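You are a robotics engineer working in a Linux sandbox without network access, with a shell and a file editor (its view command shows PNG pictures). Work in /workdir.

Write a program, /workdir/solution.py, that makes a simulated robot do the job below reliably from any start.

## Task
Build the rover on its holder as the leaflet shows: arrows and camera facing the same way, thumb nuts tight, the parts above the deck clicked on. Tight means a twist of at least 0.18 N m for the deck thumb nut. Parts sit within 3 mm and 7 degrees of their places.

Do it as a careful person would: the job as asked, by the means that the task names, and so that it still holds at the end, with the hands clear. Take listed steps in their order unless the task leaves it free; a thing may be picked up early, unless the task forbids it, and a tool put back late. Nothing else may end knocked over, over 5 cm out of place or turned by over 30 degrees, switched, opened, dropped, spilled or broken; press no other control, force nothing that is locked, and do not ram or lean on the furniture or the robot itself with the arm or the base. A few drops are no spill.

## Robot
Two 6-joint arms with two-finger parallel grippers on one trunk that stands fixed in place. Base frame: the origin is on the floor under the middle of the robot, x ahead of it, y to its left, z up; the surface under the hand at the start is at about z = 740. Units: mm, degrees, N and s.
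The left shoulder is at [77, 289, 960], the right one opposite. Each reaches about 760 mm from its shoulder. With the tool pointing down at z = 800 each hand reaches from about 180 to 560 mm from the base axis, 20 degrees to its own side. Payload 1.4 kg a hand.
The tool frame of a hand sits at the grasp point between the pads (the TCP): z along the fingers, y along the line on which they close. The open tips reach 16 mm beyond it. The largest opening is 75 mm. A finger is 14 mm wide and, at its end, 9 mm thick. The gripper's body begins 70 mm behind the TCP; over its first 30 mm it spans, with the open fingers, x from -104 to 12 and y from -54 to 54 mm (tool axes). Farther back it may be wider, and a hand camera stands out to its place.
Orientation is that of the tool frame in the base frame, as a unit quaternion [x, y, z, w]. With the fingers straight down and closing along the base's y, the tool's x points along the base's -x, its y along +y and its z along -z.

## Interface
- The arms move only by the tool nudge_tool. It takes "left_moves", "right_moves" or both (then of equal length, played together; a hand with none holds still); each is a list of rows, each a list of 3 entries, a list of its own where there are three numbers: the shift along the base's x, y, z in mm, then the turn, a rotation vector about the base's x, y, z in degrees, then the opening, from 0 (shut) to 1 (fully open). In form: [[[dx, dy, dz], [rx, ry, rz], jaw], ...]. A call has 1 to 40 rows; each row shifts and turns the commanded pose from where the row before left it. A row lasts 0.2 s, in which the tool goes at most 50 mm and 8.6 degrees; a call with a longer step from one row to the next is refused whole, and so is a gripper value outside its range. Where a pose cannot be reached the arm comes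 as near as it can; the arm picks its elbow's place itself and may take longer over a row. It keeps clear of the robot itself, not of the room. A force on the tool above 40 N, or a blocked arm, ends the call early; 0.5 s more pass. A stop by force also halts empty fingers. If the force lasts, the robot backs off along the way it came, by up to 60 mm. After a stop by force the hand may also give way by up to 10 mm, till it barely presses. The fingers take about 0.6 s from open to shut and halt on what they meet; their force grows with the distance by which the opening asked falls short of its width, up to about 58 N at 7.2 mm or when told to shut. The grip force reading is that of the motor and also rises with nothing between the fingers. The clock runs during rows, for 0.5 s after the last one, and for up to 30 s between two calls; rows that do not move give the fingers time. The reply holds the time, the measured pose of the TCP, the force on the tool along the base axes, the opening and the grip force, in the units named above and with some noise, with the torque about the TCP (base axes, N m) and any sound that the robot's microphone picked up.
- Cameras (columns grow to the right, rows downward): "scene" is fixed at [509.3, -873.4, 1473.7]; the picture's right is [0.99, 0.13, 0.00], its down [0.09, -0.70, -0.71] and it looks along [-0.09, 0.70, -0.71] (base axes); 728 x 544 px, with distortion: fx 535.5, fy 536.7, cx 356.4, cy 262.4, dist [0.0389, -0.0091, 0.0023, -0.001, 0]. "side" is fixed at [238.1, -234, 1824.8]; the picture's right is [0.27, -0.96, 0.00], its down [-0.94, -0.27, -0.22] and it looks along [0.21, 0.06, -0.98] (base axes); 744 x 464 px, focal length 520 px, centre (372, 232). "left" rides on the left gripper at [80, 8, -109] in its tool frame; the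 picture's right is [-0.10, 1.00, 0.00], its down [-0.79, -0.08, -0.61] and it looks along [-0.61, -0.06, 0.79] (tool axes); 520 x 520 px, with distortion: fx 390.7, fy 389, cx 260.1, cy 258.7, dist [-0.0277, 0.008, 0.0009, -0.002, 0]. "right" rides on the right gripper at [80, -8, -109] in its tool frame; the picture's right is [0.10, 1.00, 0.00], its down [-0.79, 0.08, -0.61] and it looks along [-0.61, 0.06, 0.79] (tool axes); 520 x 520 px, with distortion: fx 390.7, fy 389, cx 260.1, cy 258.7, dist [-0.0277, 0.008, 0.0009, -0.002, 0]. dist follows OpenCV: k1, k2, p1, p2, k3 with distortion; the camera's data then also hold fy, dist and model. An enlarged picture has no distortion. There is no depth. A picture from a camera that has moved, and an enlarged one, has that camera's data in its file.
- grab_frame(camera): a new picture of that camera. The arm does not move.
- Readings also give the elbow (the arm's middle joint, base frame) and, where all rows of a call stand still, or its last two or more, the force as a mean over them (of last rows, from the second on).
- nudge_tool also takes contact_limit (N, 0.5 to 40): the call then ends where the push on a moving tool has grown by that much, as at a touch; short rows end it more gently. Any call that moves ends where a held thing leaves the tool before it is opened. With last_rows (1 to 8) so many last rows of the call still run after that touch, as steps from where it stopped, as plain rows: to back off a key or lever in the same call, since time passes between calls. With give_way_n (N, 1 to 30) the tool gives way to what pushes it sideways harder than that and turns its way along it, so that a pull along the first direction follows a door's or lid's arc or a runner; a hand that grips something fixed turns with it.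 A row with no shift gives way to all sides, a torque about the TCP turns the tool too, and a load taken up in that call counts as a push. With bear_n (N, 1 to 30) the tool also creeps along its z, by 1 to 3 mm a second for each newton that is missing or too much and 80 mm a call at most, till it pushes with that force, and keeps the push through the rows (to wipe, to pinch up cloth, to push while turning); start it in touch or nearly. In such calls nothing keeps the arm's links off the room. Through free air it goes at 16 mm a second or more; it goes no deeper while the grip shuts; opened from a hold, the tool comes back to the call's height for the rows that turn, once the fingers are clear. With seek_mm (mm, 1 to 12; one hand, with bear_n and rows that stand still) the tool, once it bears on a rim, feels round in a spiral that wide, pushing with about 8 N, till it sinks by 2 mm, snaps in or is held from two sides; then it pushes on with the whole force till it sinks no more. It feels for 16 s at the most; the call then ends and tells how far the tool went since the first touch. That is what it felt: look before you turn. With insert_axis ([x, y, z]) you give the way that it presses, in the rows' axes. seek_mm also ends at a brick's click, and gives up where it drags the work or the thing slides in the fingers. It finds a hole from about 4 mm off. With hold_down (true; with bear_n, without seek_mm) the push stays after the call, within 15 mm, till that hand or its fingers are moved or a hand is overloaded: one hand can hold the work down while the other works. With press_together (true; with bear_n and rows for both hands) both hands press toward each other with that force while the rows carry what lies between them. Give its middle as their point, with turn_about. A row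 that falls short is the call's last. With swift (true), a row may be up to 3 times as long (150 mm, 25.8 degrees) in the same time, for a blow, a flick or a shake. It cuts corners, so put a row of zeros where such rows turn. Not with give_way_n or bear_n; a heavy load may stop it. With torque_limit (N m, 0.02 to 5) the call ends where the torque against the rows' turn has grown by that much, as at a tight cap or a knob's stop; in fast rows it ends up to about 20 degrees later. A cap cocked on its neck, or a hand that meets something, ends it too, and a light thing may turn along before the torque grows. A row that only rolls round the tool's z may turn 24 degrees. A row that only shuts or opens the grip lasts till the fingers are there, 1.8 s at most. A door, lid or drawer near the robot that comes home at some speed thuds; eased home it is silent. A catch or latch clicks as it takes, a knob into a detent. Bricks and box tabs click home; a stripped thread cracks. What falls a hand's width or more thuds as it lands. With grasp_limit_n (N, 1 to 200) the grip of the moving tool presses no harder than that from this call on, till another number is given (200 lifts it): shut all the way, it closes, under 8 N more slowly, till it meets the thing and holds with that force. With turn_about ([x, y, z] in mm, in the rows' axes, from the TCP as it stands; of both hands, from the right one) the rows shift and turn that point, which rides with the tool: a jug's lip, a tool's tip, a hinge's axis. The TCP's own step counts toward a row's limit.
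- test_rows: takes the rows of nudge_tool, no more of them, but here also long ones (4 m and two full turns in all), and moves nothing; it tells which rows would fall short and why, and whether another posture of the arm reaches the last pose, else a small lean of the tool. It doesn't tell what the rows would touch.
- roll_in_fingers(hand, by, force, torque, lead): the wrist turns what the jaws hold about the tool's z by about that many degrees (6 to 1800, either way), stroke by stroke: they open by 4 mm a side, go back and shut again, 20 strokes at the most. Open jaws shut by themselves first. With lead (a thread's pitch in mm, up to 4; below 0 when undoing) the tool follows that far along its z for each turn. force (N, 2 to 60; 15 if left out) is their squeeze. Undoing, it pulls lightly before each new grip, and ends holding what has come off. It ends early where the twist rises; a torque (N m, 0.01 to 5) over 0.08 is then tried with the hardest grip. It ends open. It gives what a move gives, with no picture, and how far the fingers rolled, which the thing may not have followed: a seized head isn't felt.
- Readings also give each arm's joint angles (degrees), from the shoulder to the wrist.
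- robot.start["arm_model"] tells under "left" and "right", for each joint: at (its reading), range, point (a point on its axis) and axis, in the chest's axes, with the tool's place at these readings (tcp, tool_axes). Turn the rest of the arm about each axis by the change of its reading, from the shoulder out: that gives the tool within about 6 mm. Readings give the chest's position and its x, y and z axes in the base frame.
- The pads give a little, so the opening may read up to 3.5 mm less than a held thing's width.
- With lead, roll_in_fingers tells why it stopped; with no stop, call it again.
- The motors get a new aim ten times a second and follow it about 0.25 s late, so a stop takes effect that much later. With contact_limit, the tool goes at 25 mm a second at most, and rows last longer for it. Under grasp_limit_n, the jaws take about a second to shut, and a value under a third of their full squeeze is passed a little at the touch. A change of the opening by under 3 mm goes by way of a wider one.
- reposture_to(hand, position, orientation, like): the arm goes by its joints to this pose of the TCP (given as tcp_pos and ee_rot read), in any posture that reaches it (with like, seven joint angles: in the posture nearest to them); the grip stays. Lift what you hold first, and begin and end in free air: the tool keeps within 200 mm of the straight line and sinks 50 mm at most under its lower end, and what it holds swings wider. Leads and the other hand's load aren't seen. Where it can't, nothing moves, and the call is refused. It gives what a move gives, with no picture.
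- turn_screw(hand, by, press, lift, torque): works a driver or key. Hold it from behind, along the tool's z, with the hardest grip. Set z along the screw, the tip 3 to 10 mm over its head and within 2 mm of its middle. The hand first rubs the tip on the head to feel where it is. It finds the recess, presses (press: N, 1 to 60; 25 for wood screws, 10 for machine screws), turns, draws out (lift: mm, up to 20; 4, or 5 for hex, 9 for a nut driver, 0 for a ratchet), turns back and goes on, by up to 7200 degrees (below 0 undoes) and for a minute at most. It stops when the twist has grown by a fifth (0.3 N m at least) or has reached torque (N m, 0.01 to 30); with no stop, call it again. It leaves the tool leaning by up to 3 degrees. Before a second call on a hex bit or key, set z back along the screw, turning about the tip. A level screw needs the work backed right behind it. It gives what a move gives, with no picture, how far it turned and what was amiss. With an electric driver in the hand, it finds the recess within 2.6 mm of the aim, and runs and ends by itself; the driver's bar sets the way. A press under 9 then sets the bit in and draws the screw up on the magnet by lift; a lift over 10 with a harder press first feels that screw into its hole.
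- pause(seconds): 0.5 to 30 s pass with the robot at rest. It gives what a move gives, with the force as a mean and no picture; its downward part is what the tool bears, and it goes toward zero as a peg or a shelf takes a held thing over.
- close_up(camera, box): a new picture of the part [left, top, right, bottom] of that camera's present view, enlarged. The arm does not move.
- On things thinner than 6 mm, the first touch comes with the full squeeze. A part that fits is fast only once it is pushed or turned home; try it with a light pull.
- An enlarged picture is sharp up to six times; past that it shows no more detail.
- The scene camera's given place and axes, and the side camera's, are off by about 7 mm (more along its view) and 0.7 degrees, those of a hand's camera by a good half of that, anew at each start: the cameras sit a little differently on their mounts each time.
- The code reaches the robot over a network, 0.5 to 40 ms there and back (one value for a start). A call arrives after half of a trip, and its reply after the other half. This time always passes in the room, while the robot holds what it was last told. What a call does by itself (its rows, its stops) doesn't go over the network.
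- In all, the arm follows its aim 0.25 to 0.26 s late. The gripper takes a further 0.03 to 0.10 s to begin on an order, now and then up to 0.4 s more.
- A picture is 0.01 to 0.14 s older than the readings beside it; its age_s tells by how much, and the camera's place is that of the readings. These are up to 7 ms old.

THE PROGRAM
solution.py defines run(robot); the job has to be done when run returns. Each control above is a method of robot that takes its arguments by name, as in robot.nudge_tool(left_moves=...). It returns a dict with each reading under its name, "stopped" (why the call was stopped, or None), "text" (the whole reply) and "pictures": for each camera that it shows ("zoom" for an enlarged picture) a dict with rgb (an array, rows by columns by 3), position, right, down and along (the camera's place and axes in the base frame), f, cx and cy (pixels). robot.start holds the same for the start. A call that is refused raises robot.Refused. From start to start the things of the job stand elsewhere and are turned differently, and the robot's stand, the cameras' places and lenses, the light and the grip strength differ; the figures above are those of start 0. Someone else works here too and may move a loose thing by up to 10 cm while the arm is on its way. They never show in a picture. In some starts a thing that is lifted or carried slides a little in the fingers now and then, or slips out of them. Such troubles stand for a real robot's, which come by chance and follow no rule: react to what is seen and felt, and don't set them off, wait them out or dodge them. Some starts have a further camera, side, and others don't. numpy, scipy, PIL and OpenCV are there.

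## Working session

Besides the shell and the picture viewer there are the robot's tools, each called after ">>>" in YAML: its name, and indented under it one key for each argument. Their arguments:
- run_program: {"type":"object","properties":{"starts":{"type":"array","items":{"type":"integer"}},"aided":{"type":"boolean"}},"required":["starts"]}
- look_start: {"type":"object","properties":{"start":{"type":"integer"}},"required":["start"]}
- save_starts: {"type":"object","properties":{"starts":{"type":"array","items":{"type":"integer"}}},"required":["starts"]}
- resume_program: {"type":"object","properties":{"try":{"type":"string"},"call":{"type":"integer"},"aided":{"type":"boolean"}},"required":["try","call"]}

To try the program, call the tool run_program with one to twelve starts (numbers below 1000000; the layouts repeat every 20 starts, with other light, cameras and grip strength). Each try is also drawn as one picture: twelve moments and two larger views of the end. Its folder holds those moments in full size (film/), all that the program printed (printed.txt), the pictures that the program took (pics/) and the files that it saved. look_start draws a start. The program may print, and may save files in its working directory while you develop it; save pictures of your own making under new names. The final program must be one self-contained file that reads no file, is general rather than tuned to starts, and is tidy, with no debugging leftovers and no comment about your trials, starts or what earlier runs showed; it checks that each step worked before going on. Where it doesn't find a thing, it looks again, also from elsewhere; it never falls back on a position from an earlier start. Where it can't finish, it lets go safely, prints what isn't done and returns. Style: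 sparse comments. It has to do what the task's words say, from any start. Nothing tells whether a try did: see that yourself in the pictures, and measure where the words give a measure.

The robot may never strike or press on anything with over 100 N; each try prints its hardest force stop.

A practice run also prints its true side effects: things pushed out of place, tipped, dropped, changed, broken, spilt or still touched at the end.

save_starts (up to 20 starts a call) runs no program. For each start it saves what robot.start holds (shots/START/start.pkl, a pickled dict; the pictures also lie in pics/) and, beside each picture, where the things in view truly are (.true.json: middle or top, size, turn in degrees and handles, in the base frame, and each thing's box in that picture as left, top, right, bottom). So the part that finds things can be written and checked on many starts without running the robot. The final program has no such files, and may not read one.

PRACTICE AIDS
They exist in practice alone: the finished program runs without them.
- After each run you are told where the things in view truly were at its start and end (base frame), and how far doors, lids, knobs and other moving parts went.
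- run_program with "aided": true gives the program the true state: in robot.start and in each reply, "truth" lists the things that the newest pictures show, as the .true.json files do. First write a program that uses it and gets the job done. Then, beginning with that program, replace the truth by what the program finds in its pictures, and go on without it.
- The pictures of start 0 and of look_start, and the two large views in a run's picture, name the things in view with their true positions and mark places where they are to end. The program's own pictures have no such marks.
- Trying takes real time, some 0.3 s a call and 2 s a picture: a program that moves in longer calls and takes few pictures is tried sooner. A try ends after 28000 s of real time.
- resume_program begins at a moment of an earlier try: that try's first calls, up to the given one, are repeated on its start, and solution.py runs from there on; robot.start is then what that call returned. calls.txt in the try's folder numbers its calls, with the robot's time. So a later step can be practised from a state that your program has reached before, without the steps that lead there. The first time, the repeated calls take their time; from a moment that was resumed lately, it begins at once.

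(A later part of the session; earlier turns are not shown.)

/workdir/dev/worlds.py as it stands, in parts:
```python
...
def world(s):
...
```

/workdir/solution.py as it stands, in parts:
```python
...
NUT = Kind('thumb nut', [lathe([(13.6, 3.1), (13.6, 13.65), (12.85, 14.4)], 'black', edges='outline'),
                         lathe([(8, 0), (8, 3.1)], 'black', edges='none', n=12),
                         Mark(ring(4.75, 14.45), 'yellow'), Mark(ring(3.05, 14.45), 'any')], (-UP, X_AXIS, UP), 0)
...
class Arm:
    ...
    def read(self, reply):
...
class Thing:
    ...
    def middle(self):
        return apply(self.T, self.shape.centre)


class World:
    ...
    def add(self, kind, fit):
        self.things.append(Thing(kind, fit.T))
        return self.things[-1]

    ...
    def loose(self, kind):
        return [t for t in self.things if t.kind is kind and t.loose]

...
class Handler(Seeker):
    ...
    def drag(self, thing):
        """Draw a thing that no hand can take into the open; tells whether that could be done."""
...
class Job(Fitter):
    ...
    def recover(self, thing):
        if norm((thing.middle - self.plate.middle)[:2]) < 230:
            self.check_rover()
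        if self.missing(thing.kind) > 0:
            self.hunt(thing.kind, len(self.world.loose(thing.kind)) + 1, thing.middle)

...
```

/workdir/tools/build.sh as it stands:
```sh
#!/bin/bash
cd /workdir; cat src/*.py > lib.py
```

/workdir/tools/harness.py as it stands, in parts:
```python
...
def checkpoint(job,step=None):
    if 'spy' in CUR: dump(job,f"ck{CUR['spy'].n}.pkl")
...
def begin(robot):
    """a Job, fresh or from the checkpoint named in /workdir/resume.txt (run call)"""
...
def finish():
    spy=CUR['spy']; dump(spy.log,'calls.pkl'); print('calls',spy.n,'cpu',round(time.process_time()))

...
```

```bash
cd /workdir; cat src/30_fit.py; sed -n 76,180p src/45_world.py
```

```text
# ---------------------------------------------------------------- fitting shapes to pictures

def ramp(x, low, high):
    return np.clip((x - low) / (high - low), 0, 1)


def hues(rgb):
    """Red against green, green against blue, and brightness, all as logarithms."""
    t = np.log(cv2.GaussianBlur(rgb.astype(np.float32), (0, 0), 0.8) + 8)
    return np.stack([t[..., 0] - t[..., 1], t[..., 1] - t[..., 2], t[..., 1]], -1)


def wood_hue(pictures):
    """The table's hues as one camera shows them."""
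    h = np.vstack([hues(p['rgb'])[::4, ::4].reshape(-1, 3) for p in pictures])
    h = h[(h[:, 0] > 0.03) & (h[:, 0] < 0.3) & (h[:, 1] > 0.15) & (h[:, 1] < 0.5) & (h[:, 2] > 4.6)]
    return np.median(h, 0) if len(h) > 200 else np.array([0.13, 0.28, 5.2])


class View:
    """An undistorted picture, the camera's pose, its wood hues, and the (shape, pose) pairs that hide things in it."""

    def __init__(self, picture, T, wood, blockers=()):
        self.rgb, self.T, self.wood, self.blockers = picture['rgb'], T, wood, list(blockers)
        self.f = np.array([picture['f'], picture.get('fy', picture['f'])], float)
        self.c = np.array([picture['cx'], picture['cy']]) - 0.5
        self.size = np.array(self.rgb.shape[1::-1])

    def project(self, X):
        C = apply(inv(self.T), X)
        return C[..., :2] / np.maximum(C[..., 2:], 1.0) * self.f + self.c

    def rays(self, uv):
        d = (np.asarray(uv, float) - self.c) / self.f
        return np.concatenate([d, np.ones(d.shape[:-1] + (1,))], -1) @ self.T[:3, :3].T

    def at_height(self, uv, z):
        d = self.rays(uv)
        return self.T[:3, 3] + d * ((z - self.T[2, 3]) / np.minimum(d[..., 2:], -1e-3))

    def scale(self, X):
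        return self.f[0] / max(apply(inv(self.T), X)[2], 1.0)

    def inside(self, uv, margin=0):
        return np.all((uv >= margin) & (uv <= self.size - 1 - margin), -1)

    def hidden(self, X, blockers=(), grow=1.0):
        out = np.zeros(len(X), bool)
        for shape, T in self.blockers + list(blockers):
            back = inv(T)
            out |= shape.hides(apply(back, self.T[:3, 3]), apply(back, X), grow)
        return out

    def cover(self, items, grow=0):
        """The pixels that the (shape, pose) pairs take up."""
        mask = np.zeros(self.rgb.shape[:2], np.uint8)
        for shape, T in items:
            for solid in shape.solids:
                X = apply(T, solid.points)
                X = X[apply(inv(self.T), X)[:, 2] > 5]
                if len(X) > 2:
                    corners = self.project(X).clip(-9999, 9999).round().astype(np.int32)
                    cv2.fillConvexPoly(mask, cv2.convexHull(corners), 1)
        return cv2.dilate(mask, np.ones((2 * grow + 1,) * 2, np.uint8)) > 0

    @functools.lru_cache(maxsize=5)
    def shares(self):
        """How far each pixel could be each of the colours, from 0 to 1."""
        a, b, light = np.moveaxis(hues(self.rgb) - self.wood.astype(np.float32), -1, 0)
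        woody = (np.abs(a) < 0.07) & (np.abs(b) < 0.06) & (light > -0.6)
        light = light - (np.percentile(light[woody], 65) - 0.04 if woody.mean() > 0.08 else 0)
        green, blue, red = ramp(-a, 0.2, 0.32) * ramp(b, -0.25, -0.1), ramp(-b, 0.42, 0.55), ramp(a, 0.25, 0.45)
        yellow = ramp(b - 2 * a.clip(max=0), 0.15, 0.25) * ramp(b, -0.08, 0) * ramp(a, -0.25, -0.18) * (1 - red)
        plain = np.clip(1 - green - blue - red - yellow, 0, 1)
        dark, pale = ramp(-light, 0.6, 0.9), ramp(-b, 0.07, 0.15)
        wood = plain * (1 - pale) * (1 - dark)
        return np.array([
            wood, plain * np.maximum(dark, pale * ramp(-light, 0.15, 0.45)),
            plain * pale * ramp(light, -1.2, -0.9) * ramp(-light, -0.2, 0.05), plain * pale * ramp(light, -1.05, -0.65),
            plain - wood, green, blue, red, yellow, wood * ramp(b + a, 0.1, 0.16), np.ones_like(a)], np.float32)

    @functools.lru_cache(maxsize=6)
    def tones(self, blur):
        """The picture in a space where steps of hue count more than steps of shade."""
        t = np.log(cv2.GaussianBlur(self.rgb.astype(np.float32), (0, 0), blur) + 40)
        return t @ np.array([[0.4, 1.1, -0.8], [0.4, -1.1, -0.8], [0.2, 0, 1.6]], np.float32)

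    @functools.lru_cache(maxsize=3)
    def contrast(self, blur):
        """Edge strength from 0 to 1 in eight directions, widened by about blur pixels."""
        fine = max(0.8, blur / 3)
        t = self.tones(fine)
        gx, gy = (cv2.Sobel(t, cv2.CV_32F, *d, scale=fine / 3) for d in ((1, 0), (0, 1)))
        xx, xy, yy = (cv2.transform(product, np.ones((1, 3))) for product in (gx * gx, gx * gy, gy * gy))
        maps = []
        for c, s in spin(2, np.arange(8) * 22.5)[:, :2, 0].tolist():
            along = xx * (c * c) + xy * (2 * c * s) + yy * (s * s)
            share = along / (xx + yy + 1e-6)
            m = along / (along + 0.02) * share * share * share
            m = cv2.dilate(m, cv2.getStructuringElement(cv2.MORPH_ELLIPSE, (int(blur) | 1,) * 2))
            maps.append(cv2.GaussianBlur(m, (0, 0), blur / 2))
        return np.array(maps)


def look_up(image, uv):
    maps = uv.reshape(-1, 2).astype(np.float32)
    pad = -len(maps) % 256
    maps = np.vstack([maps, np.zeros((pad, 2), np.float32)]).reshape(-1, 256, 2)
    out = cv2.remap(image, maps, None, cv2.INTER_LINEAR, borderMode=cv2.BORDER_REPLICATE)
    return out.reshape((-1,) + image.shape[2:])[:uv.size // 2].reshape(uv.shape[:-1] + image.shape[2:])


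def pick_pixels(view, maps, which, uv):
    u, v = (np.clip(uv[..., i].round().astype(int), 0, view.size[i] - 1) for i in (0, 1))
    return maps[which, v, u]


def edge_points(view, shape, T, count=300, blockers=(), margin=3):
    """Points on the visible edges: place in the shape, pixel, outward normal in the picture, colour."""
    eye = apply(inv(T), view.T[:3, 3])
    E = shape.edges
    front = np.einsum('ij,ikj->ik', eye - E[:, 0], E[:, 2:]) > 0
    use = np.nonzero((front[:, 0] != front[:, 1]) | (front.all(1) & shape.sharp))[0]
    ends = view.project(apply(T, E[use, :2].reshape(-1, 3))).reshape(-1, 2, 2)
    lengths = norm(np.diff(ends.clip(-100, view.size + 100), axis=1)[:, 0]) + 1e-6
    total = np.cumsum(lengths)
    s = np.arange(0.5, total[-1], max(2.0, total[-1] / (2 * count))) if len(use) else np.zeros(0)
    k = np.searchsorted(total, s)
    X = E[use[k], 1] + (E[use[k], 0] - E[use[k], 1]) * ((total[k] - s) / lengths[k])[:, None]
    uv = view.project(apply(T, X))
    keep = np.nonzero(view.inside(uv, margin))[0]
    keep = keep[~view.hidden(apply(T, X[keep]), blockers)]
    keep = keep[~shape.hides(eye, X[keep])]
    k, X, uv = k[keep], X[keep], uv[keep]
    normal = unit((ends[k, 1] - ends[k, 0])[:, ::-1] * [1, -1])
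    outward = np.sum(normal * (uv - view.project(apply(T, shape.middles[use[k]]))), 1)
    return X, uv, normal * np.where(outward < 0, -1, 1)[:, None], shape.colours[use[k]]


def face_points(view, shape, T, fineness=10):
    """Points on the faces turned to the camera: place in the world, colour, and the area in mm2 that each shows."""
    spacing = shape.radius / fineness
    X, normals, colours = shape.skin(spacing)
    eye = apply(inv(T), view.T[:3, 3])
    facing = np.sum(normals * unit(eye - X), 1)
    keep = np.nonzero((facing > 0.05) & (colours != COLOURS.index('any')))[0]
    keep = keep[~shape.hides(eye, X[keep])]
    return apply(T, X[keep]), colours[keep], facing[keep] * spacing ** 2


def find_edges(view, uv, normal, colours, reach):
    """The offset along each normal to the likeliest edge within reach, and how clear that edge is."""
    step = max(0.5, reach / 12)
    blur = 0.8 if step < 1.2 else 1.6
    s = np.arange(-int((reach + 2) / step), int((reach + 2) / step) + 1) * step
    line = uv[:, None] + s[:, None] * normal[:, None]
    side = normal[:, None, ::-1] * [1, -1]
    tones = view.tones(blur)
    g = norm(sum(look_up(tones, line + k * side + normal[:, None] * blur) -
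                 look_up(tones, line + k * side - normal[:, None] * blur) for k in (-2, 0, 2)) / 3)
    peak = np.zeros_like(g, bool)
    peak[:, 1:-1] = (g[:, 1:-1] >= g[:, :-2]) & (g[:, 1:-1] > g[:, 2:])
    within = pick_pixels(view, view.shares(), colours[:, None], line - 2 * normal[:, None])
    clear = g * g / (g * g + 0.012) * peak * view.inside(line, 1) * (0.3 + 0.7 * within)
    best = np.argmax(clear * np.sqrt(g) * np.exp(-(s / reach) ** 2), 1).clip(1, len(s) - 2)
    a, b, c = (g[np.arange(len(g)), best + k] for k in (-1, 0, 1))
    fine = np.clip((a - c) / np.minimum(2 * (a - 2 * b + c), -1e-6), -0.5, 0.5)
    return s[best] + fine * step, clear[np.arange(len(g)), best]


def pixel_slopes(view, T, X, normal):
    """How the points move along their normals as the pose twists (in its own axes)."""
    M = inv(view.T) @ T
    C = apply(M, X)
    n = normal * view.f
    d = (np.c_[n, -np.sum(n * C[:, :2], 1) / C[:, 2]] / C[:, 2:]) @ M[:3, :3]
    return np.c_[d, np.cross(X, d) * DEG]


def information(T, shift, turn, axes=np.eye(3), about=(0, 0, 0)):
    """Prior on a twist of T, from the spreads of its shift (of the point about) and its turn along the given axes."""
    R = axes.T @ T[:3, :3]
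    A = np.block([[R, R @ np.cross(np.asarray(about, float), np.eye(3)) * DEG], [np.zeros((3, 3)), R]])
    A = A / np.r_[np.broadcast_to(shift, 3), np.broadcast_to(turn, 3)][:, None]
    return A.T @ A


class Fit:
    """A fitted pose, and the shares of its edges found, its colours matched and its faces seen."""

    def __init__(self, view, shape, T, blockers=(), found=0.0):
        self.T, self.found = T, found
        X, colours, area = face_points(view, shape, T)
        uv = view.project(X)
        shown = area * (view.inside(uv) & ~view.hidden(X, blockers))
        self.area = shown.sum()
        self.seen = self.area / max(area.sum(), 1)
        self.match = shown @ pick_pixels(view, view.shares(), colours, uv) / max(self.area, 1)
        self.wooden = shown @ pick_pixels(view, view.shares(), 0, uv) / max(self.area, 1)
        self.score = self.found * self.match


def refine(view, shape, T, prior, centre=None, blockers=(), reaches=(8, 5, 4, 3, 2.5), count=300):
    """Pull the shape's edges onto those in the view; prior is the information on a twist away from centre."""
    centre = T if centre is None else centre
    for reach in reaches:
        X, uv, normal, colours = edge_points(view, shape, T, count, blockers)
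        if len(X) < 8:
            return Fit(view, shape, T, blockers)
        offset, clear = find_edges(view, uv, normal, colours, reach)
        J = pixel_slopes(view, T, X, normal)
        away, step = pose_twist(inv(centre) @ T), np.zeros(6)
        for width in np.array([1, 0.6, 0.4, 0.3]) * reach + 0.3:
            w = clear * min(1, 40 / len(X)) / (1 + ((offset - J @ step) / width) ** 2) ** 2 / (0.4 + 0.08 * reach) ** 2
            step = np.linalg.solve(J.T @ (J * w[:, None]) + prior, J.T @ (w * offset) - prior @ away)
        T = T @ twist_pose(step)
    near = np.abs(offset - J @ step) < np.clip(0.4 * view.scale(T[:3, 3]), 1.0, 2.0)
    return Fit(view, shape, T, blockers, np.mean(np.minimum(2 * clear, 1) * near))


def slide(view, shape, poses, span, taken=(), level=True):
    """Shift each pose by up to span mm to where colours and edges suit best; gives the poses, the best first."""
    scale = view.scale(apply(poses[0], shape.centre))
    step = int(np.clip(max(span * scale / 16, shape.radius * scale / 50), 1, 8))
    n = max(1, int(span * scale / step))
    g = np.arange(-n, n + 1) * step
    blank = view.cover(view.blockers + list(taken))[::step, ::step]

    def windows(maps, unknown):
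        maps = np.pad(np.where(blank, np.float32(unknown), maps[:, ::step, ::step]),
                      [(0, 0)] + [(2 * n + 1, 2 * n + 1)] * 2, constant_values=unknown)
        return np.lib.stride_tricks.sliding_window_view(maps, (2 * n + 1,) * 2, (1, 2))

    def gather(maps, which, uv, weights):
        u, v = np.clip(np.round(uv / step).astype(int) + n + 1, 0, np.array(maps.shape[2:0:-1]) - 1).T
        return np.einsum('i,ijk->jk', (weights / weights.sum()).astype(np.float32), maps[which, v, u])

    shares, edges = windows(view.shares(), 0.45), windows(view.contrast(min(2 * step, 8)), 0.1)
    bare = View(dict(rgb=view.rgb, f=view.f[0], fy=view.f[1], cx=view.c[0] + 0.5, cy=view.c[1] + 0.5), view.T, view.wood)
    results = []
    for T in poses:
        X, colours, area = face_points(view, shape, T, 7)
        _, uv, normal, _ = edge_points(bare, shape, T, 100, margin=-span * scale)
        if len(uv) < 8 or not len(X):
            continue
        which = np.round(np.arctan2(normal[:, 1], normal[:, 0]) * 8 / np.pi).astype(int) % 8
        score = gather(edges, which, uv, np.ones(len(uv))) + gather(shares, colours, view.project(X), area)
        score *= 1 - 0.03 * (g[:, None] ** 2 + g ** 2) / (span * scale) ** 2
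        j, i = np.unravel_index(np.argmax(score), score.shape)
        middle = apply(T, shape.centre)
        across = view.T[:3, :3] @ [g[i], g[j], 0] / view.scale(middle)
        moved = view.at_height(view.project(middle + across), middle[2]) - middle if level else across
        results.append((score[j, i], shifted(T, moved)))
    return [T for _, T in sorted(results, key=lambda r: -r[0])] or list(poses)


                fit = search(view, kind, place, 25, self.bodies())
                if fit.found > 0.4 and fit.match > 0.75:
                    return self.add(kind, fit)
        return None

    def find_rest(self, views):
        """The wooden bar: its line comes from its edges, its place along that from its colour."""
        table = Map(views, self.bodies(), TABLE + 16)
        strips = cv2.morphologyEx(np.uint8(table.share['beech'] > 0.3), cv2.MORPH_CLOSE, disc(9))
        for strip in regions(strips * (self.open_table > 20), 1500)[:1]:
            place = GRID[strip].mean(0)
            fits = [search(view, REST, place, 35, self.bodies()) for view in best_views(views, np.r_[place, TABLE], 70)[:3]]
            if fits:
                poses = max(fits, key=lambda fit: fit.found * fit.seen).T @ pose(np.outer(np.arange(-90, 91, 3), X_AXIS))
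                top = [[x, y, 20] for x in range(-114, 115, 3) for y in (-10, 0, 10)]
                beech = on_map(np.where(table.count > 0, table.share['beech'] - 0.25 * table.share['wood'], 0), apply(poses, top))
                self.things.append(Thing(REST, poses[np.argmax(beech.sum(1))]))

    def parts(self):
        return [(t.shape, t.T) for t in self.things if t.kind is not REST]

    def loose(self, kind):
        return [t for t in self.things if t.kind is kind and t.loose]

    def refit(self, view, thing, span):
        """Correct a thing's pose if the view shows it within span mm of where it was; gives the Fit."""
        others = self.bodies(thing.middle, 110, [thing])
        fit = settle(view, thing.kind, slide(view, thing.shape, [grounded(thing.kind, thing.T)], span, others)[0], others)
        if thing.kind is DECK and thing.loose:
            fit = right_way_round(view, thing.kind, fit, others)
        say('refit', thing.kind.name, pose_twist(inv(thing.T) @ fit.T), fit.found, fit.match, fit.seen, view=view, item=(thing.shape, fit.T))
        if confirming(fit):
            thing.T = fit.T
        return fit

    def review(self, view, things, fallen=()):
        """Correct the things that the view shows, add new ones, and forget those whose place is bare or taken by another."""
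        unsure = {}
        for thing in things:
            if view.inside(view.project(thing.middle), 10) and not confirming(self.refit(view, thing, 10)) and thing.loose:
                fit = Fit(view, thing.shape, thing.T, self.bodies(thing.middle, 110, [thing]))
                if fit.seen > 0.6 and thing.kind is not DECK or fit.seen > 0.3 and fit.wooden > 0.8:
                    unsure[thing] = fit
        self.things = [t for t in self.things if t not in unsure]
        self.notice([view], fallen)
        for thing, fit in unsure.items():
            if fit.wooden < 0.7 and not any(norm(t.middle - thing.middle) < 22 for t in self.things):
                self.things.append(thing)
            else:
                say('gone', thing.kind.name, thing.middle)

    def notice(self, views, fallen=()):
        """Add the parts that the views show in unexplained places; what stays unexplained becomes a doubt."""
        doubts = []
        for _ in range(2):
            earlier, doubts = doubts, []
            table = Map(views, self.parts(), TABLE + 12)
            for spot in table.spots(self.open_table > 12):
                if any(norm(spot[0] - other[0]) < 3 for other in earlier) or not self.identify(views, *spot, fallen):
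                    doubts.append(spot)
        self.doubts = [spot for spot in self.doubts if not on_map(table.count, spot[0])] + doubts

    def notice_aloft(self, view, kind, plate):
        """Add a part of this kind that has fallen on a plate of the rover."""
        top = plate.T[2, 3]
        others = [(t.shape, t.T) for t in self.things if t.middle[2] > top and t is not plate]
        share = Map([view], others, top + 10).share[kind.colour]
        for patch in regions((share > 0.5) & (norm(GRID - plate.T[:2, 3]) < 125), 70)[:4]:
            place, span = GRID[patch].mean(0), 12 + kind.shape.radius / 2
            fits = [search(view, kind, place, span, others, True, top + lift) for lift in (2, 22)]
            fit = max(fits, key=lambda f: f.score)
            say('aloft', kind.name, fit.T[:3, 3], fit.T[2, :3], fit.found, fit.match, fit.seen, view=view, item=(kind.shape, fit.T))
            middle = apply(fit.T, kind.shape.centre)
            clear = convincing(fit) and fit.found > (0.8 if kind is NUT else 0.66) and angle(view.T[:3, 3] - middle, UP) < 45
            if clear and norm(middle[:2] - plate.T[:2, 3]) < 125 and not self.occupied(middle, [plate]):
                return self.add(kind, fit)
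        return None

    def occupied(self, point, without=()):
        return any(t.shape.gap(apply(inv(t.T), [point]))[0] < 3 for t in self.near(point, 5, without) if t.kind is not REST)

    def identify(self, views, place, area, colours, fallen):
        point = np.r_[place, TABLE + 12]
        near = self.bodies(point, 110, [t for t in self.things if t.kind is REST])
        if self.occupied(point):
            return False
        kinds = [kind for kind in KIT if colours[kind.colour] + colours['red'] * (kind is BUTTON) > 0.12
                 and area > 0.15 * kind.shape.radius ** 2]
        for view in best_views(views, point, 30, near)[:1] if kinds else ():
            fits = {kind: search(view, kind, place, 12 + np.sqrt(area) / 2, near, kind in fallen) for kind in kinds}
            kind = max(fits, key=lambda k: gain(fits[k]))
            unlikely = kind is NUT and abs(fits[kind].T[2, 2]) < 0.7 and fits[kind].found < 0.8
            if convincing(fits[kind]) and not unlikely and not self.occupied(apply(fits[kind].T, kind.shape.centre)):
                say('noticed', kind.name, fits[kind].T[:3, 3], fits[kind].T[2, :3], fits[kind].found, fits[kind].match, view=view, item=(kind.shape, fits[kind].T))
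                return self.add(kind, fits[kind])
        return False
```

```bash
cd /workdir; ls -la . tools src | cut -c20-; ls dev | tr '\n' ' '; echo; wc -l solution.py lib.py; head -c 600 solution.py; echo; cat /tmp/stub.py; ls -la /tmp/src_052 /tmp/src_051 /tmp/w1.pkl | head -30
```

```text
t agent   4096 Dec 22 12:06 .
  root    4096 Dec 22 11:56 ..
t agent   7012 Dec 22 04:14 NOTES.md
t agent   4096 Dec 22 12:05 __pycache__
t agent   4096 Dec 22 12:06 dev
t agent 139188 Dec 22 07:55 lib.py
t agent   4096 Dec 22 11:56 pics
t agent    147 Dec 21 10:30 py
t agent    177 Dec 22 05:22 resume.txt
t agent  12288 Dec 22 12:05 runs
t agent   4096 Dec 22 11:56 shots
t agent 135934 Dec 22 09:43 solution.py
t agent   4096 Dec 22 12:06 src
t agent   4096 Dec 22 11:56 start0
t agent   4096 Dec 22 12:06 tools
t agent   4096 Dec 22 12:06 v



 agent  4096 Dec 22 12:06 .
 agent  4096 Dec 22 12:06 ..
 agent  2266 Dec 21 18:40 10_base.py
 agent  7113 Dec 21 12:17 20_shape.py
 agent  8609 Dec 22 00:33 25_parts.py
 agent 13277 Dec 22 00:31 30_fit.py
 agent  8329 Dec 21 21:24 35_table.py
 agent 16899 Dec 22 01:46 40_arm.py
 agent  9364 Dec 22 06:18 45_world.py
 agent 24763 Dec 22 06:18 50_plan.py
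 agent  2818 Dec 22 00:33 55_steps.py
 agent  6629 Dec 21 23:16 60_survey.py
 agent  7050 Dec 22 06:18 65_seek.py
 agent 10717 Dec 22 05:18 70_skills.py
 agent 11442 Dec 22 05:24 75_fit_in.py
 agent  9912 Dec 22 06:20 80_main.py



 agent 4096 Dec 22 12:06 .
 agent 4096 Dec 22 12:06 ..
 agent 4096 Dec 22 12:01 __pycache__
 agent 1323 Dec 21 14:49 aims.py
 agent   47 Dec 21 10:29 build.sh
 agent  504 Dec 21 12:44 calls.py
 agent 3218 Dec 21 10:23 dev0.py
 agent 1770 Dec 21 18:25 digest.py
 agent 7922 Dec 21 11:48 dv.py
 agent  270 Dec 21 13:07 ed.py
 agent 3529 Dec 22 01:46 harness.py
 agent 1177 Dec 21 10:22 kin0.py
 agent  320 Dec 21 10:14 lay.py
 agent  771 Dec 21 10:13 mont.py
 agent  902 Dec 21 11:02 plot.py
 agent  368 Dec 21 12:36 show.py
 agent 1294 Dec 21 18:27 zs.py
cal2.pkl collect.py contact.py d.py drift.py e.py f.py fake.py fallen.py fitp.py fric.py ident.py models.py plans.py stock.py stock2.py t.py trans.py worlds.py 
  2695 solution.py
  2736 lib.py
  5431 total
"""Builds the rover: finds the parts by fitting their shapes to camera pictures, then fits them in the leaflet's order."""
import copy
import functools
import itertools
import re

import cv2
import numpy as np
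from scipy.ndimage import distance_transform_edt
from scipy.optimize import least_squares
from scipy.spatial import ConvexHull, cKDTree
from scipy.spatial.transform import Rotation

TABLE = 740.0
UP = np.array([0.0, 0.0, 1.0])
DEG = np.pi / 180


# ---------------------------------------------------------------- poses

def spin(axis, degrees):
    """Rotation matrices about a coordinate 
import sys; sys.path[:0]=['/workdir','/workdir/tools']
from harness import *
import resource
def run(robot):
    CUR['log']=open('say.txt','w'); spy=CUR['spy']=Spy(robot)
    try: lib.run(spy)
    finally: finish(); print('rss',resource.getrusage(0).ru_maxrss//1024)
-rw-r--r-- 1 agent agent 1217711 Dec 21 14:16 /tmp/w1.pkl

/tmp/src_051:
total 8
drwxr-xr-x  2 agent agent 4096 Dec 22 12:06 .
drwxrwxrwt 16 root  root  4096 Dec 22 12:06 ..

/tmp/src_052:
total 8
drwxr-xr-x  2 agent agent 4096 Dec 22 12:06 .
drwxrwxrwt 16 root  root  4096 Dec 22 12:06 ..
```

```bash
cd /workdir; ls runs | sed 's/_start.*//' | sort | uniq -c | tail -12; for d in runs/053_start369 runs/054_start390 runs/052_start370 runs/051_start357 runs/045_start221; do echo "$d: $(find $d -type f 2>/dev/null | wc -l) files: $(ls $d 2>/dev/null | head -8 | tr '\n' ' ')"; done; find runs -type f | wc -l; find runs -name solution.py -size +50k | tail -5; ls /tmp | head -80 | tr '\n' ' '
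```

```text
      8 043
     10 044
     10 045
     10 046
      1 047
      1 048
      1 049
      1 050
     12 051
     12 052
     12 053
     12 054
runs/053_start369: 0 files: 
runs/054_start390: 0 files: views 
runs/052_start370: 0 files: views 
runs/051_start357: 0 files: views 
runs/045_start221: 0 files: 
5685
D.pkl a.py b.py bash_jobs.1000 bash_tool_cc3c0d6a-e3de-44ee-9848-e9aef3e32d0d c.py cal.pkl cal2.pkl contact.pkl d.py e.py e1.py e2.py e3.py ed.py f.py f1.txt f6.txt g.py k1.txt k2.txt mem.log models.py p1.txt p2.txt src_037 src_038 src_039 src_040 src_042 src_044 src_051 src_052 src_bak_036 src_bak_1250 src_bak_1325 src_bak_1530 stub.py t.py t1.py t2.py t3.py w0.pkl w1.pkl w10.pkl w14.pkl w18.pkl w3.pkl w4.pkl w6.pkl w7.pkl 
```

```bash
cd /workdir; cp solution.py tools/tidy_053.py; mkdir -p bak; cp -r src bak/src_053
cat > tools/final.py <<'E'
# builds the tidy single file from src/: python3 tools/final.py OUT
import ast,sys,glob,builtins
text=''.join(open(f).read() for f in sorted(glob.glob('/workdir/src/*.py')))
L=text.split('\n'); drop=set()
hook=lambda n:isinstance(n,ast.Expr) and isinstance(n.value,ast.Call) and getattr(n.value.func,'id','') in('say','checkpoint')
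for node in ast.walk(ast.parse(text)):
    if hook(node): drop|=set(range(node.lineno,node.end_lineno+1))
    if isinstance(node,(ast.If,ast.For,ast.While)):
        if node.orelse and all(map(hook,node.orelse)):
            k=node.orelse[0].lineno-1; assert L[k-1].strip()=='else:'; drop.add(k)
        assert not all(map(hook,node.body)),node.lineno
out='\n'.join(l for i,l in enumerate(L,1) if i not in drop).rstrip('\n')+'\n'
tree=ast.parse(out); open(sys.argv[1],'w').write(out)
names=[n for n in ast.walk(tree) if isinstance(n,ast.Name)]; attrs=[n for n in ast.walk(tree) if isinstance(n,ast.Attribute)]
loaded={n.id for n in names if isinstance(n.ctx,ast.Load)}; aload={n.attr for n in attrs if isinstance(n.ctx,ast.Load)}
defined={n.id for n in names if not isinstance(n.ctx,ast.Load)}|set(dir(builtins))
for n in ast.walk(tree):
    if isinstance(n,(ast.FunctionDef,ast.ClassDef)):
        defined.add(n.name)
        if n.name not in loaded|aload and not n.name.startswith('__') and n.name!='run': print('unused def',n.name)
    if isinstance(n,ast.arg): defined.add(n.arg)
    if isinstance(n,ast.ExceptHandler): defined.add(n.name)
    if isinstance(n,ast.alias):
        a=n.asname or n.name; defined.add(a)
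        if a not in loaded: print('unused import',a)
    if isinstance(n,ast.FunctionDef):
        own=[m for m in ast.walk(n) if isinstance(m,ast.Name)]; ld={m.id for m in own if isinstance(m.ctx,ast.Load)}
        for v in {m.id for m in own if isinstance(m.ctx,ast.Store)}|{a.arg for a in n.args.args}:
            if v not in ld and v not in('_','self'): print('unused local',n.name,v)
print('undefined',loaded-defined); print('lines',out.count('\n'),'longest',max(map(len,out.split('\n'))))
E
python3 tools/final.py /tmp/check.py; cmp /tmp/check.py solution.py && echo SAME
cat > /tmp/far.py <<'E'
import sys; sys.path[:0]=['/workdir','/workdir/tools']
from harness import *
def run(robot):
    job=begin(robot)
    try:
        for i in range(2):
            checkpoint(job)
            nut=max(job.world.loose(NUT),key=lambda t:t.middle[0])
            try: print('drag',job.drag(nut)); break
            except Lost as lost: job.recover(lost.thing)
    finally: finish()
E
cp /tmp/far.py solution.py; tools/build.sh; cat tools/zs.py; grep -n "def settle" -B22 -A62 src/35_table.py
```

```text
undefined set()
lines 2695 longest 130
SAME
# zs.py run:n[:k] ... zoomed overlays of the k-th item (default all) around the first item
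from harness import *
from dv import mont
def crop(run,n,k=None,px=390,plain=False):
    v,items=getview(run,n); its=[i for _,i in items if i]; its=its if k is None else [its[k]]
    if its:
        sh,T=its[0]; c=v.project(apply(T,sh.centre)); h=np.clip(1.25*sh.radius*v.scale(apply(T,sh.centre)),40,260)
    else: c=np.array([260,260.]); h=260
    s=px/(2*h); M=np.array([[s,0,px/2-s*c[0]],[0,s,px/2-s*c[1]]]); im=cv2.warpAffine(v.rgb,M,(px,px),flags=cv2.INTER_CUBIC)
    im=(255*(im/255)**.75).astype('u1')
    for sh,T in [] if plain else its:
        for p in edge_points(v,sh,T,500)[1]*s+M[:,2]: cv2.circle(im,tuple(p.round().astype(int).tolist()),1,(255,0,255),-1 if px>450 else 0) if 0 else im.__setitem__((int(np.clip(round(p[1]),0,px-1)),int(np.clip(round(p[0]),0,px-1))),(255,0,255))
    return im
if __name__=='__main__':
    ims=[];lab=[];px=int(os.environ.get('S',390))
    for a in sys.argv[1:]:
        w=a.split(':'); run=w[0] if '_' in w[0] else sorted(d for d in os.listdir('runs') if d.endswith('_start'+w[0]))[-1]
        ims.append(crop(run,w[1],int(w[2]) if len(w)>2 and w[2]!='p' else None,px,w[-1]=='p')); lab.append(a)
    mont(ims,'v/a.png',min(len(ims),1600//px),labels=lab)
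129-def right_way_round(view, kind, fit, taken):
130-    """The best of the Fits that a thing which looks much alike from several sides allows."""
131-    turns = range(kind.alike, 360, kind.alike) if kind.alike else ()
132-    fit = max([fit] + [settle(view, kind, fit.T @ flat(0, 0, 0, yaw), taken) for yaw in turns], key=lambda f: f.score)
133-    return settle(view, kind, by_arrow(view, kind, fit.T), taken) if kind in (CHASSIS, DECK) else fit
134-
135-
136-def by_arrow(view, kind, T):
137-    """A plate's pose, turned by sixths until its arrow is where the view shows yellow."""
138-    corners = kind.shape.pieces[1].points
139-    poses = T @ pose(R=spin(2, np.arange(0, 360, 60)))
140-    uv = view.project(apply(poses, (corners + 2 * corners.mean(0)) / 3).reshape(-1, 3))
141-    yellow = (pick_pixels(view, view.shares(), COLOURS.index('yellow'), uv) * view.inside(uv)).reshape(6, -1).mean(1)
142-    return poses[np.argmax(yellow)] if yellow.max() > yellow[0] + 0.5 else T
143-
144-
145-def grounded(kind, T):
146-    """The pose moved onto the table, unless it seems to lie on something else."""
147-    drop = clearance(kind, T)
148-    return T if drop > (0 if kind is DRIVE else 9) else shifted(T, -drop * UP)
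149-
150-
151:def settle(view, kind, T, taken=()):
152-    first = np.clip(0.12 * kind.shape.radius * view.scale(T[:3, 3]), 5, 16)
153-    return refine(view, kind.shape, T, lying(kind, T), blockers=taken, reaches=np.geomspace(first, 2.5, 6))
154-
155-
156-def gain(fit):
157-    return fit.area * (2 * fit.match - 1) * fit.found
158-
159-
160-def convincing(fit):
161-    return fit.found > 0.55 and fit.match > 0.66 and fit.seen > (0.28 if fit.found > 0.7 and fit.match > 0.8 else 0.45)
162-
163-
164-def confirming(fit):
165-    """Less will do for a thing that is already known to be there."""
166-    return fit.found > 0.5 and fit.match > (0.48 if fit.found > 0.6 else 0.6) and fit.seen > (0.12 if fit.found > 0.68 else 0.35)
167-
168-
```

>>> run_program:
  starts: [390,410,430]
  aided: true

```text
start 390: the program ran to its end; ended at 132 s after 68 calls; force stops 0; side effects: none; picture: runs/055_start390/film.png
truly, at the start (base frame, mm): wheel drive middle [594.0, 375.0, 762.0], turned 14.0 degrees; wheel drive middle [516.0, 73.0, 762.0], turned 57.0 degrees; wheel drive middle [529.0, 222.0, 762.0], turned 13.0 degrees; battery pack middle [338.0, 34.0, 752.0], turned 90.0 degrees; deck spacer middle [327.0, -196.0, 760.0], turned 89.0 degrees; deck spacer middle [404.0, 239.0, 760.0], turned 121.0 degrees; deck spacer middle [443.0, 77.0, 760.0], turned 107.0 degrees; rover deck middle [477.0, -408.0, 754.0], turned 85.0 degrees; deck thumb nut middle [462.0, 283.0, 747.0], turned -24.0 degrees; deck thumb nut middle [570.0, 294.0, 747.0], turned -8.0 degrees; deck thumb nut middle [778.0, 145.0, 747.0], turned 16.0 degrees; driver board middle [619.0, -216.0, 749.0], turned -161.0 degrees; camera mast middle [753.0, -495.0, 787.0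], turned 145.0 degrees; mast camera middle [489.0, -620.0, 763.0], turned 41.0 degrees; stop button middle [660.0, -398.0, 755.0], turned 32.0 degrees; rover chassis middle [450.0, -130.0, 793.0], turned -90.0 degrees
truly, at the end (base frame, mm): wheel drive middle [594.0, 375.0, 762.0], turned 14.0 degrees; wheel drive middle [516.0, 73.0, 762.0], turned 57.0 degrees; wheel drive middle [529.0, 222.0, 762.0], turned 13.0 degrees; battery pack middle [338.0, 34.0, 752.0], turned 90.0 degrees; deck spacer middle [327.0, -196.0, 760.0], turned 89.0 degrees; deck spacer middle [404.0, 239.0, 760.0], turned 121.0 degrees; deck spacer middle [443.0, 77.0, 760.0], turned 107.0 degrees; rover deck middle [477.0, -408.0, 754.0], turned 85.0 degrees; deck thumb nut middle [462.0, 283.0, 747.0], turned -24.0 degrees; deck thumb nut middle [570.0, 294.0, 747.0], turned -8.0 degrees; deck thumb nut middle [745.0, 141.0, 747.0], turned 16.0 degrees; driver board middle [619.0, -216.0, 749.0], turned -161.0 degrees; camera mast middle [753.0, -495.0, 787.0], turned 145.0 degrees; mast camera middle [489.0, -620.0, 763.0], turned 41.0 degrees; stop button middle [660.0, -398.0, 755.0], turned 32.0 degrees; wheel rest middle [614.0, 140.0, 750.0], turned -90.0 degrees
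drag True
calls 68 cpu 15

start 410: the program ran to its end; ended at 127 s after 68 calls; force stops 0; side effects: none; picture: runs/055_start410/film.png
truly, at the start (base frame, mm): wheel drive middle [594.0, 375.0, 762.0], turned 14.0 degrees; wheel drive middle [516.0, 73.0, 762.0], turned 57.0 degrees; wheel drive middle [529.0, 222.0, 762.0], turned 13.0 degrees; battery pack middle [338.0, 34.0, 752.0], turned 90.0 degrees; deck spacer middle [327.0, -196.0, 760.0], turned 89.0 degrees; deck spacer middle [404.0, 239.0, 760.0], turned 121.0 degrees; deck spacer middle [443.0, 77.0, 760.0], turned 107.0 degrees; rover deck middle [477.0, -408.0, 754.0], turned 85.0 degrees; deck thumb nut middle [462.0, 283.0, 747.0], turned -24.0 degrees; deck thumb nut middle [570.0, 294.0, 747.0], turned -8.0 degrees; deck thumb nut middle [778.0, 145.0, 747.0], turned 16.0 degrees; driver board middle [619.0, -216.0, 749.0], turned -161.0 degrees; camera mast middle [753.0, -495.0, 787.0], turned 145.0 degrees; mast camera middle [489.0, -620.0, 763.0], turned 41.0 degrees; stop button middle [660.0, -398.0, 755.0], turned 32.0 degrees; servo driver box middle [444.0, 790.0, 748.0], turned -15.0 degrees
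truly, at the end (base frame, mm): wheel drive middle [594.0, 375.0, 762.0], turned 14.0 degrees; wheel drive middle [516.0, 73.0, 762.0], turned 57.0 degrees; wheel drive middle [529.0, 222.0, 762.0], turned 13.0 degrees; battery pack middle [338.0, 34.0, 752.0], turned 90.0 degrees; deck spacer middle [327.0, -196.0, 760.0], turned 89.0 degrees; deck spacer middle [404.0, 239.0, 760.0], turned 121.0 degrees; deck spacer middle [443.0, 77.0, 760.0], turned 107.0 degrees; rover deck middle [477.0, -408.0, 754.0], turned 85.0 degrees; deck thumb nut middle [462.0, 283.0, 747.0], turned -24.0 degrees; deck thumb nut middle [570.0, 294.0, 747.0], turned -8.0 degrees; deck thumb nut middle [749.0, 162.0, 747.0], turned 16.0 degrees; driver board middle [619.0, -216.0, 749.0], turned -161.0 degrees; camera mast middle [753.0, -495.0, 787.0], turned 145.0 degrees; mast camera middle [489.0, -620.0, 763.0], turned 41.0 degrees; stop button middle [660.0, -398.0, 755.0], turned 32.0 degrees; wheel rest middle [614.0, 140.0, 750.0], turned -90.0 degrees
drag True
calls 68 cpu 14

start 430: the program ran to its end; ended at 128 s after 68 calls; force stops 0; side effects: none; picture: runs/055_start430/film.png
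truly, at the start (base frame, mm): wheel drive middle [593.0, 375.0, 762.0], turned 14.0 degrees; wheel drive middle [516.0, 73.0, 762.0], turned 57.0 degrees; wheel drive middle [529.0, 222.0, 762.0], turned 13.0 degrees; battery pack middle [338.0, 35.0, 752.0], turned 90.0 degrees; deck spacer middle [327.0, -196.0, 760.0], turned 89.0 degrees; deck spacer middle [404.0, 239.0, 760.0], turned 121.0 degrees; deck spacer middle [443.0, 77.0, 760.0], turned 107.0 degrees; rover deck middle [477.0, -408.0, 754.0], turned 85.0 degrees; deck thumb nut middle [462.0, 284.0, 747.0], turned -24.0 degrees; deck thumb nut middle [570.0, 294.0, 747.0], turned -8.0 degrees; deck thumb nut middle [778.0, 145.0, 747.0], turned 16.0 degrees; driver board middle [619.0, -215.0, 749.0], turned -161.0 degrees; camera mast middle [753.0, -494.0, 787.0], turned 145.0 degrees; mast camera middle [490.0, -620.0, 763.0], turned 41.0 degrees; stop button middle [660.0, -398.0, 755.0], turned 32.0 degrees; rover chassis middle [450.0, -130.0, 793.0], turned -90.0 degrees
truly, at the end (base frame, mm): wheel drive middle [593.0, 375.0, 762.0], turned 14.0 degrees; wheel drive middle [516.0, 73.0, 762.0], turned 57.0 degrees; wheel drive middle [529.0, 222.0, 762.0], turned 13.0 degrees; battery pack middle [338.0, 35.0, 752.0], turned 90.0 degrees; deck spacer middle [327.0, -196.0, 760.0], turned 89.0 degrees; deck spacer middle [404.0, 239.0, 760.0], turned 121.0 degrees; deck spacer middle [443.0, 77.0, 760.0], turned 107.0 degrees; rover deck middle [477.0, -408.0, 754.0], turned 85.0 degrees; deck thumb nut middle [462.0, 284.0, 747.0], turned -24.0 degrees; deck thumb nut middle [570.0, 294.0, 747.0], turned -8.0 degrees; deck thumb nut middle [725.0, 148.0, 747.0], turned 19.0 degrees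; driver board middle [619.0, -215.0, 749.0], turned -161.0 degrees; camera mast middle [753.0, -494.0, 787.0], turned 145.0 degrees; mast camera middle [490.0, -620.0, 763.0], turned 41.0 degrees; stop button middle [660.0, -398.0, 755.0], turned 32.0 degrees; wheel rest middle [614.0, 140.0, 750.0], turned -90.0 degrees
drag True
calls 68 cpu 14
```

```bash
cd /workdir; cp tools/tidy_053.py solution.py; for s in 390 410 430; do echo "--- $s"; grep -E "noticed thumb" runs/055_start$s/say.txt; awk '$1>=59' runs/055_start$s/say.txt | sed -n '/== drag/,$p' | cut -c1-140; done; sed -n 85,128p src/35_table.py; cat src/60_survey.py
```

```text
--- 390
59 noticed thumb nut [776.3 151.1 739.7] [-0.0 -0.0 1.0] 0.90 0.77
59 noticed thumb nut [457.9 288.3 740.2] [0.0 0.0 1.0] 1.00 0.86
59 noticed thumb nut [568.4 300.4 740.6] [0.0 -0.0 1.0] 0.91 0.87
59 == drag thumb nut [776.3 151.1 746.9] left [10.6 91.9 30.3 -0.2 99.1 94.4] [-77.3 -20.7 0.0] 107.80
61 refit thumb nut [-0.2 3.9 7.8 1.2 -1.4 6.7] 0.73 0.97 1.00
63 refit thumb nut [-0.2 -0.5 0.3 0.0 -0.2 0.7] 0.92 0.95 1.00
65 pressed [-0.8 -1.0 -1.2]
66 dragged [-89.4 3.7 -17.6] [-80.0 0.0 0.0]
68 refit thumb nut [17.1 -9.1 -2.6 0.2 -0.6 -3.1] 0.96 0.95 1.00
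--- 410
59 noticed thumb nut [778.6 151.0 739.9] [-0.0 -0.0 1.0] 0.93 0.80
59 noticed thumb nut [458.9 288.2 740.0] [0.0 0.0 1.0] 0.94 0.84
59 noticed thumb nut [565.9 300.7 740.4] [0.0 -0.0 1.0] 0.96 0.87
59 == drag thumb nut [778.6 151.0 747.1] left [10.1 91.2 32.3 -1.4 98.6 93.9] [-77.3 -20.7 0.0] 103.60
61 refit thumb nut [-6.1 0.1 -0.0 0.8 -0.4 -1.6] 0.90 0.96 1.00
63 refit thumb nut [0.3 0.3 -0.6 -0.1 0.4 -0.4] 0.91 0.95 1.00
65 pressed [0.1 1.8 -0.8]
66 dragged [-79.6 36.2 -15.8] [-69.3 40.0 0.0]
68 refit thumb nut [19.2 -3.3 1.6 0.3 -0.5 -1.2] 0.98 0.95 1.00
--- 430
59 noticed thumb nut [782.1 149.0 739.6] [-0.0 -0.0 1.0] 0.87 0.73
59 noticed thumb nut [464.2 287.8 739.1] [-0.0 -0.0 1.0] 0.94 0.78
59 noticed thumb nut [569.6 299.3 739.5] [-0.0 0.0 1.0] 0.92 0.85
59 == drag thumb nut [782.1 149.0 746.8] left [9.9 91.8 30.9 -0.6 99.0 93.8] [-77.3 -20.7 0.0] 104.30
61 refit thumb nut [-7.0 -3.4 -2.3 0.4 -0.2 -4.3] 0.88 0.96 1.00
63 refit thumb nut [-3.0 -2.6 1.2 0.7 -1.0 -5.4] 0.61 0.93 1.00
65 pressed [-0.6 -1.3 -2.8]
66 dragged [-87.9 2.1 -16.4] [-80.0 0.0 0.0]
68 refit thumb nut [3.1 6.0 0.7 0.2 -0.2 -1.6] 0.81 0.95 1.00
    """The views that show the surroundings of a point, the clearest first."""
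    X = point + np.vstack([ring(radius, 0, n=8), ring(radius / 2, radius / 2, n=4)])
    marks = [np.mean(v.inside(v.project(X), 3) & ~v.hidden(X, taken, 3)) for v in views]
    worth = [m ** 4 / norm(v.T[:3, 3] - point) for m, v in zip(marks, views)]
    return [views[k] for k in np.argsort(worth)[::-1] if marks[k] > 0.3]


def clearance(kind, T):
    return apply(T, kind.shape.points)[:, 2].min() - TABLE


def lying(kind, T):
    """What is known of a thing's pose from its lying on the table."""
    loose = kind is DRIVE or T[2, 2] < 0.99 or kind is not CHASSIS and clearance(kind, T) > 12
    return information(T, (8, 8, 6 if loose else 1.2), (10, 10, 12) if loose else (1, 1, 12), about=kind.shape.centre)


def postures(kind, place, fallen, floor):
    """Lists of poses in which a thing may lie at a place, the likeliest list first."""
    def turned(down, lift=0.0):
        period = kind.period if abs(down[2]) == 1 else 360
        yaws = np.arange(0, period or 1, 6 if kind.shape.radius > 80 else 15)
        return [shifted(kind.resting(unit(down), *place[:2], yaw), (floor - TABLE + lift) * UP) for yaw in yaws]

    yield turned(kind.downs[0], CHASSIS_TOP - 5 - TABLE if kind is CHASSIS else 0)
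    if kind is DRIVE:
        yield [T for x in (-0.5, 0, 0.5) for y in (-0.65, -0.3, 0.05) for T in turned([x, y, -1.01], 3)]
    if fallen:
        yield from map(turned, kind.downs[1:])


def search(view, kind, place, span, taken=(), fallen=False, floor=TABLE):
    """The best Fit of a thing of this kind that lies within span mm of a place."""
    best = None
    for poses in postures(kind, place, fallen, floor):
        fits = [settle(view, kind, T, taken) for T in slide(view, kind.shape, poses, span, taken)[:2 + len(poses) // 70]]
        fit = max(fits, key=lambda fit: fit.score)
        if best is None or fit.score > best.score + (0.1 if fit.T[2, 2] < 0.6 < best.T[2, 2] else 0):
            best = fit
        if kind is DRIVE and (best.score < 0.2 or best.score > 0.72) and not fallen:
            break
    return right_way_round(view, kind, best, taken)


# ---------------------------------------------------------------- looking over the table

PARK = np.array([-30, 5, 100, 75, 90, -30.0])


class Unfinished(Exception):
    pass


def stance(arm, turn, reach, height, slant):
    place = pose([60, -300 * arm.side, 0]) @ flat(0, 0, 0, arm.side * turn)
    return solve(arm.side, place @ pose((reach, 0, height), spin(1, 180 - slant)))


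def spread(choices, count, first):
    """Some joint angles that differ widely, in an order that makes short moves."""
    weights = np.array([1, 1, 1, 1.5, 1.5, 0.7])
    chosen = [choices[np.argmin(norm((choices - first) * weights))]]
    while len(chosen) < count:
        chosen.append(choices[np.argmax(np.min([norm((choices - q) * weights) for q in chosen], 0))])
    ordered = [chosen.pop(0)]
    while chosen:
        ordered.append(chosen.pop(int(np.argmin([norm((q - ordered[-1]) * weights) for q in chosen]))))
    return ordered


class Shot:
    """A picture kept with the arm's readings, so that it can be placed again once the arm is better known."""

    def __init__(self, arm, point=None, radius=None):
        self.arm, self.picture = arm, arm.snap(point, radius)
        self.q, self.strain, self.gap = arm.q.copy(), arm.strain(), round(arm.gap)

    def view(self):
        tool = self.arm.tool_at(self.q, self.strain)
        return View(self.picture, tool @ self.arm.camera, self.arm.wood, [(hand_shape(self.gap), tool)])


class Surveyor:
    """Finds the things, and how the arms differ from their readings."""

    def __init__(self, robot):
        self.arms, self.world = [Arm(robot, 'left'), Arm(robot, 'right')], World()
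        self.active = self.chassis = self.held = self.hold = self.sure_hold = None
        self.fitted, self.dropped = {}, set()

    def use(self, arm):
        if self.active not in (None, arm):
            self.travel(self.active, PARK)
            arm.refresh(0)
        self.active = arm

    def travel(self, arm, q):
        self.use(arm)
        arm.refresh()
        q = np.clip(q, LOWER + [1, 1, 3, 1, 1, 1], UPPER - 1)
        way, arm.drift = route(self.world, arm, q, self.held, self.hold), np.zeros(3)
        return arm.go(way, 150 if self.held else 200, hold=3)

    def sweep(self, arm, shift=0.0):
        """Pictures along a near arc and then a far one, which stays over the table that the near one showed."""
        shots, first = [], -38 if arm.side > 0 else -12
        for turn in np.linspace(first, 45, 3) + shift:
            self.travel(arm, stance(arm, turn, 270, 1015, 0))
            shots.append(Shot(arm))
        if arm.wood is None:
            arm.wood = wood_hue([shot.picture for shot in shots])
            self.find_fingers(shots[0])
        table = ConvexHull(np.vstack([GRID[Map([shot.view() for shot in shots]).table], CHEST[:, :2], [[300, 300], [300, -300]]]))
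        for turn in np.linspace(50, first, 4 if arm.side > 0 else 3) + shift:
            for reach in (380, 320, 260):
                q = stance(arm, turn, reach, 1060, 20)
                if (apply(arm.tool_at(q), BODY.points)[:, :2] @ table.equations[:, :2].T + table.equations[:, 2]).max() < 15:
                    break
            self.travel(arm, q)
            shots.append(Shot(arm))
        return shots

    @staticmethod
    def find_fingers(shot):
        arm, hand = shot.arm, hand_shape(shot.gap)
        view, nominal = View(shot.picture, np.eye(4), arm.wood), inv(arm.mount)
        T = slide(view, Shape(hand.solids[:4]), [nominal], 10, level=False)[0]
        fit = refine(view, hand, T, information(T, 4, 0.25, about=arm.mount[:3, 3]), nominal)
        if fit.found > 0.6:
            arm.camera = inv(fit.T)

    def roomy(self, arm, choices, least=14):
        """Those of the joint angles at which hand and arm are well clear of everything."""
        points = self.world.points(np.array([400, 0, 800]), 1000, 12)
        tools = arm.tool_at(choices)
        room = np.minimum(hand_room(tools, SPAN, points, points), link_room(arm, choices, points))
        return choices[room > least]

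    def calibrate(self, arm):
        """Look at the chassis from several sides; its first sighting fixes the frame for both arms."""
        centre = self.chassis.T[:3, 3]
        choices = np.vstack([arm.vantages(centre, distance, rise=5) for distance in (260, 320)])
        choices = self.roomy(arm, choices[arm.tool_at(choices)[:, 2, 3] > TABLE + 160])
        sightings, shots = [], []
        for count in (6, 5):
            for q in spread(choices, count, arm.q) if len(choices) and len(sightings) < 5 else ():
                self.travel(arm, q)
                shot = Shot(arm, centre, 150 if sightings else 170)
                shots.append(shot)
                view, T = shot.view(), self.chassis.T
                poses = [T @ flat(0, 0, 0, yaw) for yaw in (-6, -3, 0, 3, 6)]
                T = slide(view, CHASSIS.shape, poses, 45, level=False)[0]
                fit = refine(view, CHASSIS.shape, T, information(T, 10, 3), reaches=(14, 10, 8, 6, 4, 3, 2.5))
                if fit.found > 0.38 and fit.seen > 0.4:
                    sightings.append((shot.q, shot.strain, inv(view.T) @ fit.T, self.chassis.T))
                    arm.calibrate(sightings)
                    self.chassis.T = self.chassis.T @ inv(fit.T) @ by_arrow(view, CHASSIS, fit.T)
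        if len(sightings) < 3:
            raise Unfinished(f'the {arm.name} camera could not make out the chassis')
        return shots

    def survey(self):
        for arm in self.arms:
            arm.synchronise()
            arm.go(PARK)
        shots = []
        for shift in (0, -14, 10):
            shots += [shot for arm in self.arms for shot in self.sweep(arm, shift)]
            self.chassis = self.world.find_plate([shot.view() for shot in shots], CHASSIS)
            if self.chassis:
                break
        else:
            raise Unfinished('the chassis was not found')
        self.chassis.T = flat(*self.chassis.T[:2, 3], CHASSIS_TOP, yaw_of(self.chassis.T))
        self.world.find_plate([shot.view() for shot in shots], DECK)
        self.world.chart([shot.view() for shot in shots])
        for arm in self.arms[::-1]:
            shots += self.calibrate(arm)
        self.take_stock([shot.view() for shot in shots])

    def take_stock(self, views):
        world = self.world
        world.things, world.doubts = [t for t in world.things if not t.loose and t.kind is not REST], []
        if not any(t.kind is DECK for t in world.things):
            world.find_plate(views, DECK)
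        world.chart(views)
        world.notice(views)
        world.find_rest(views)
```

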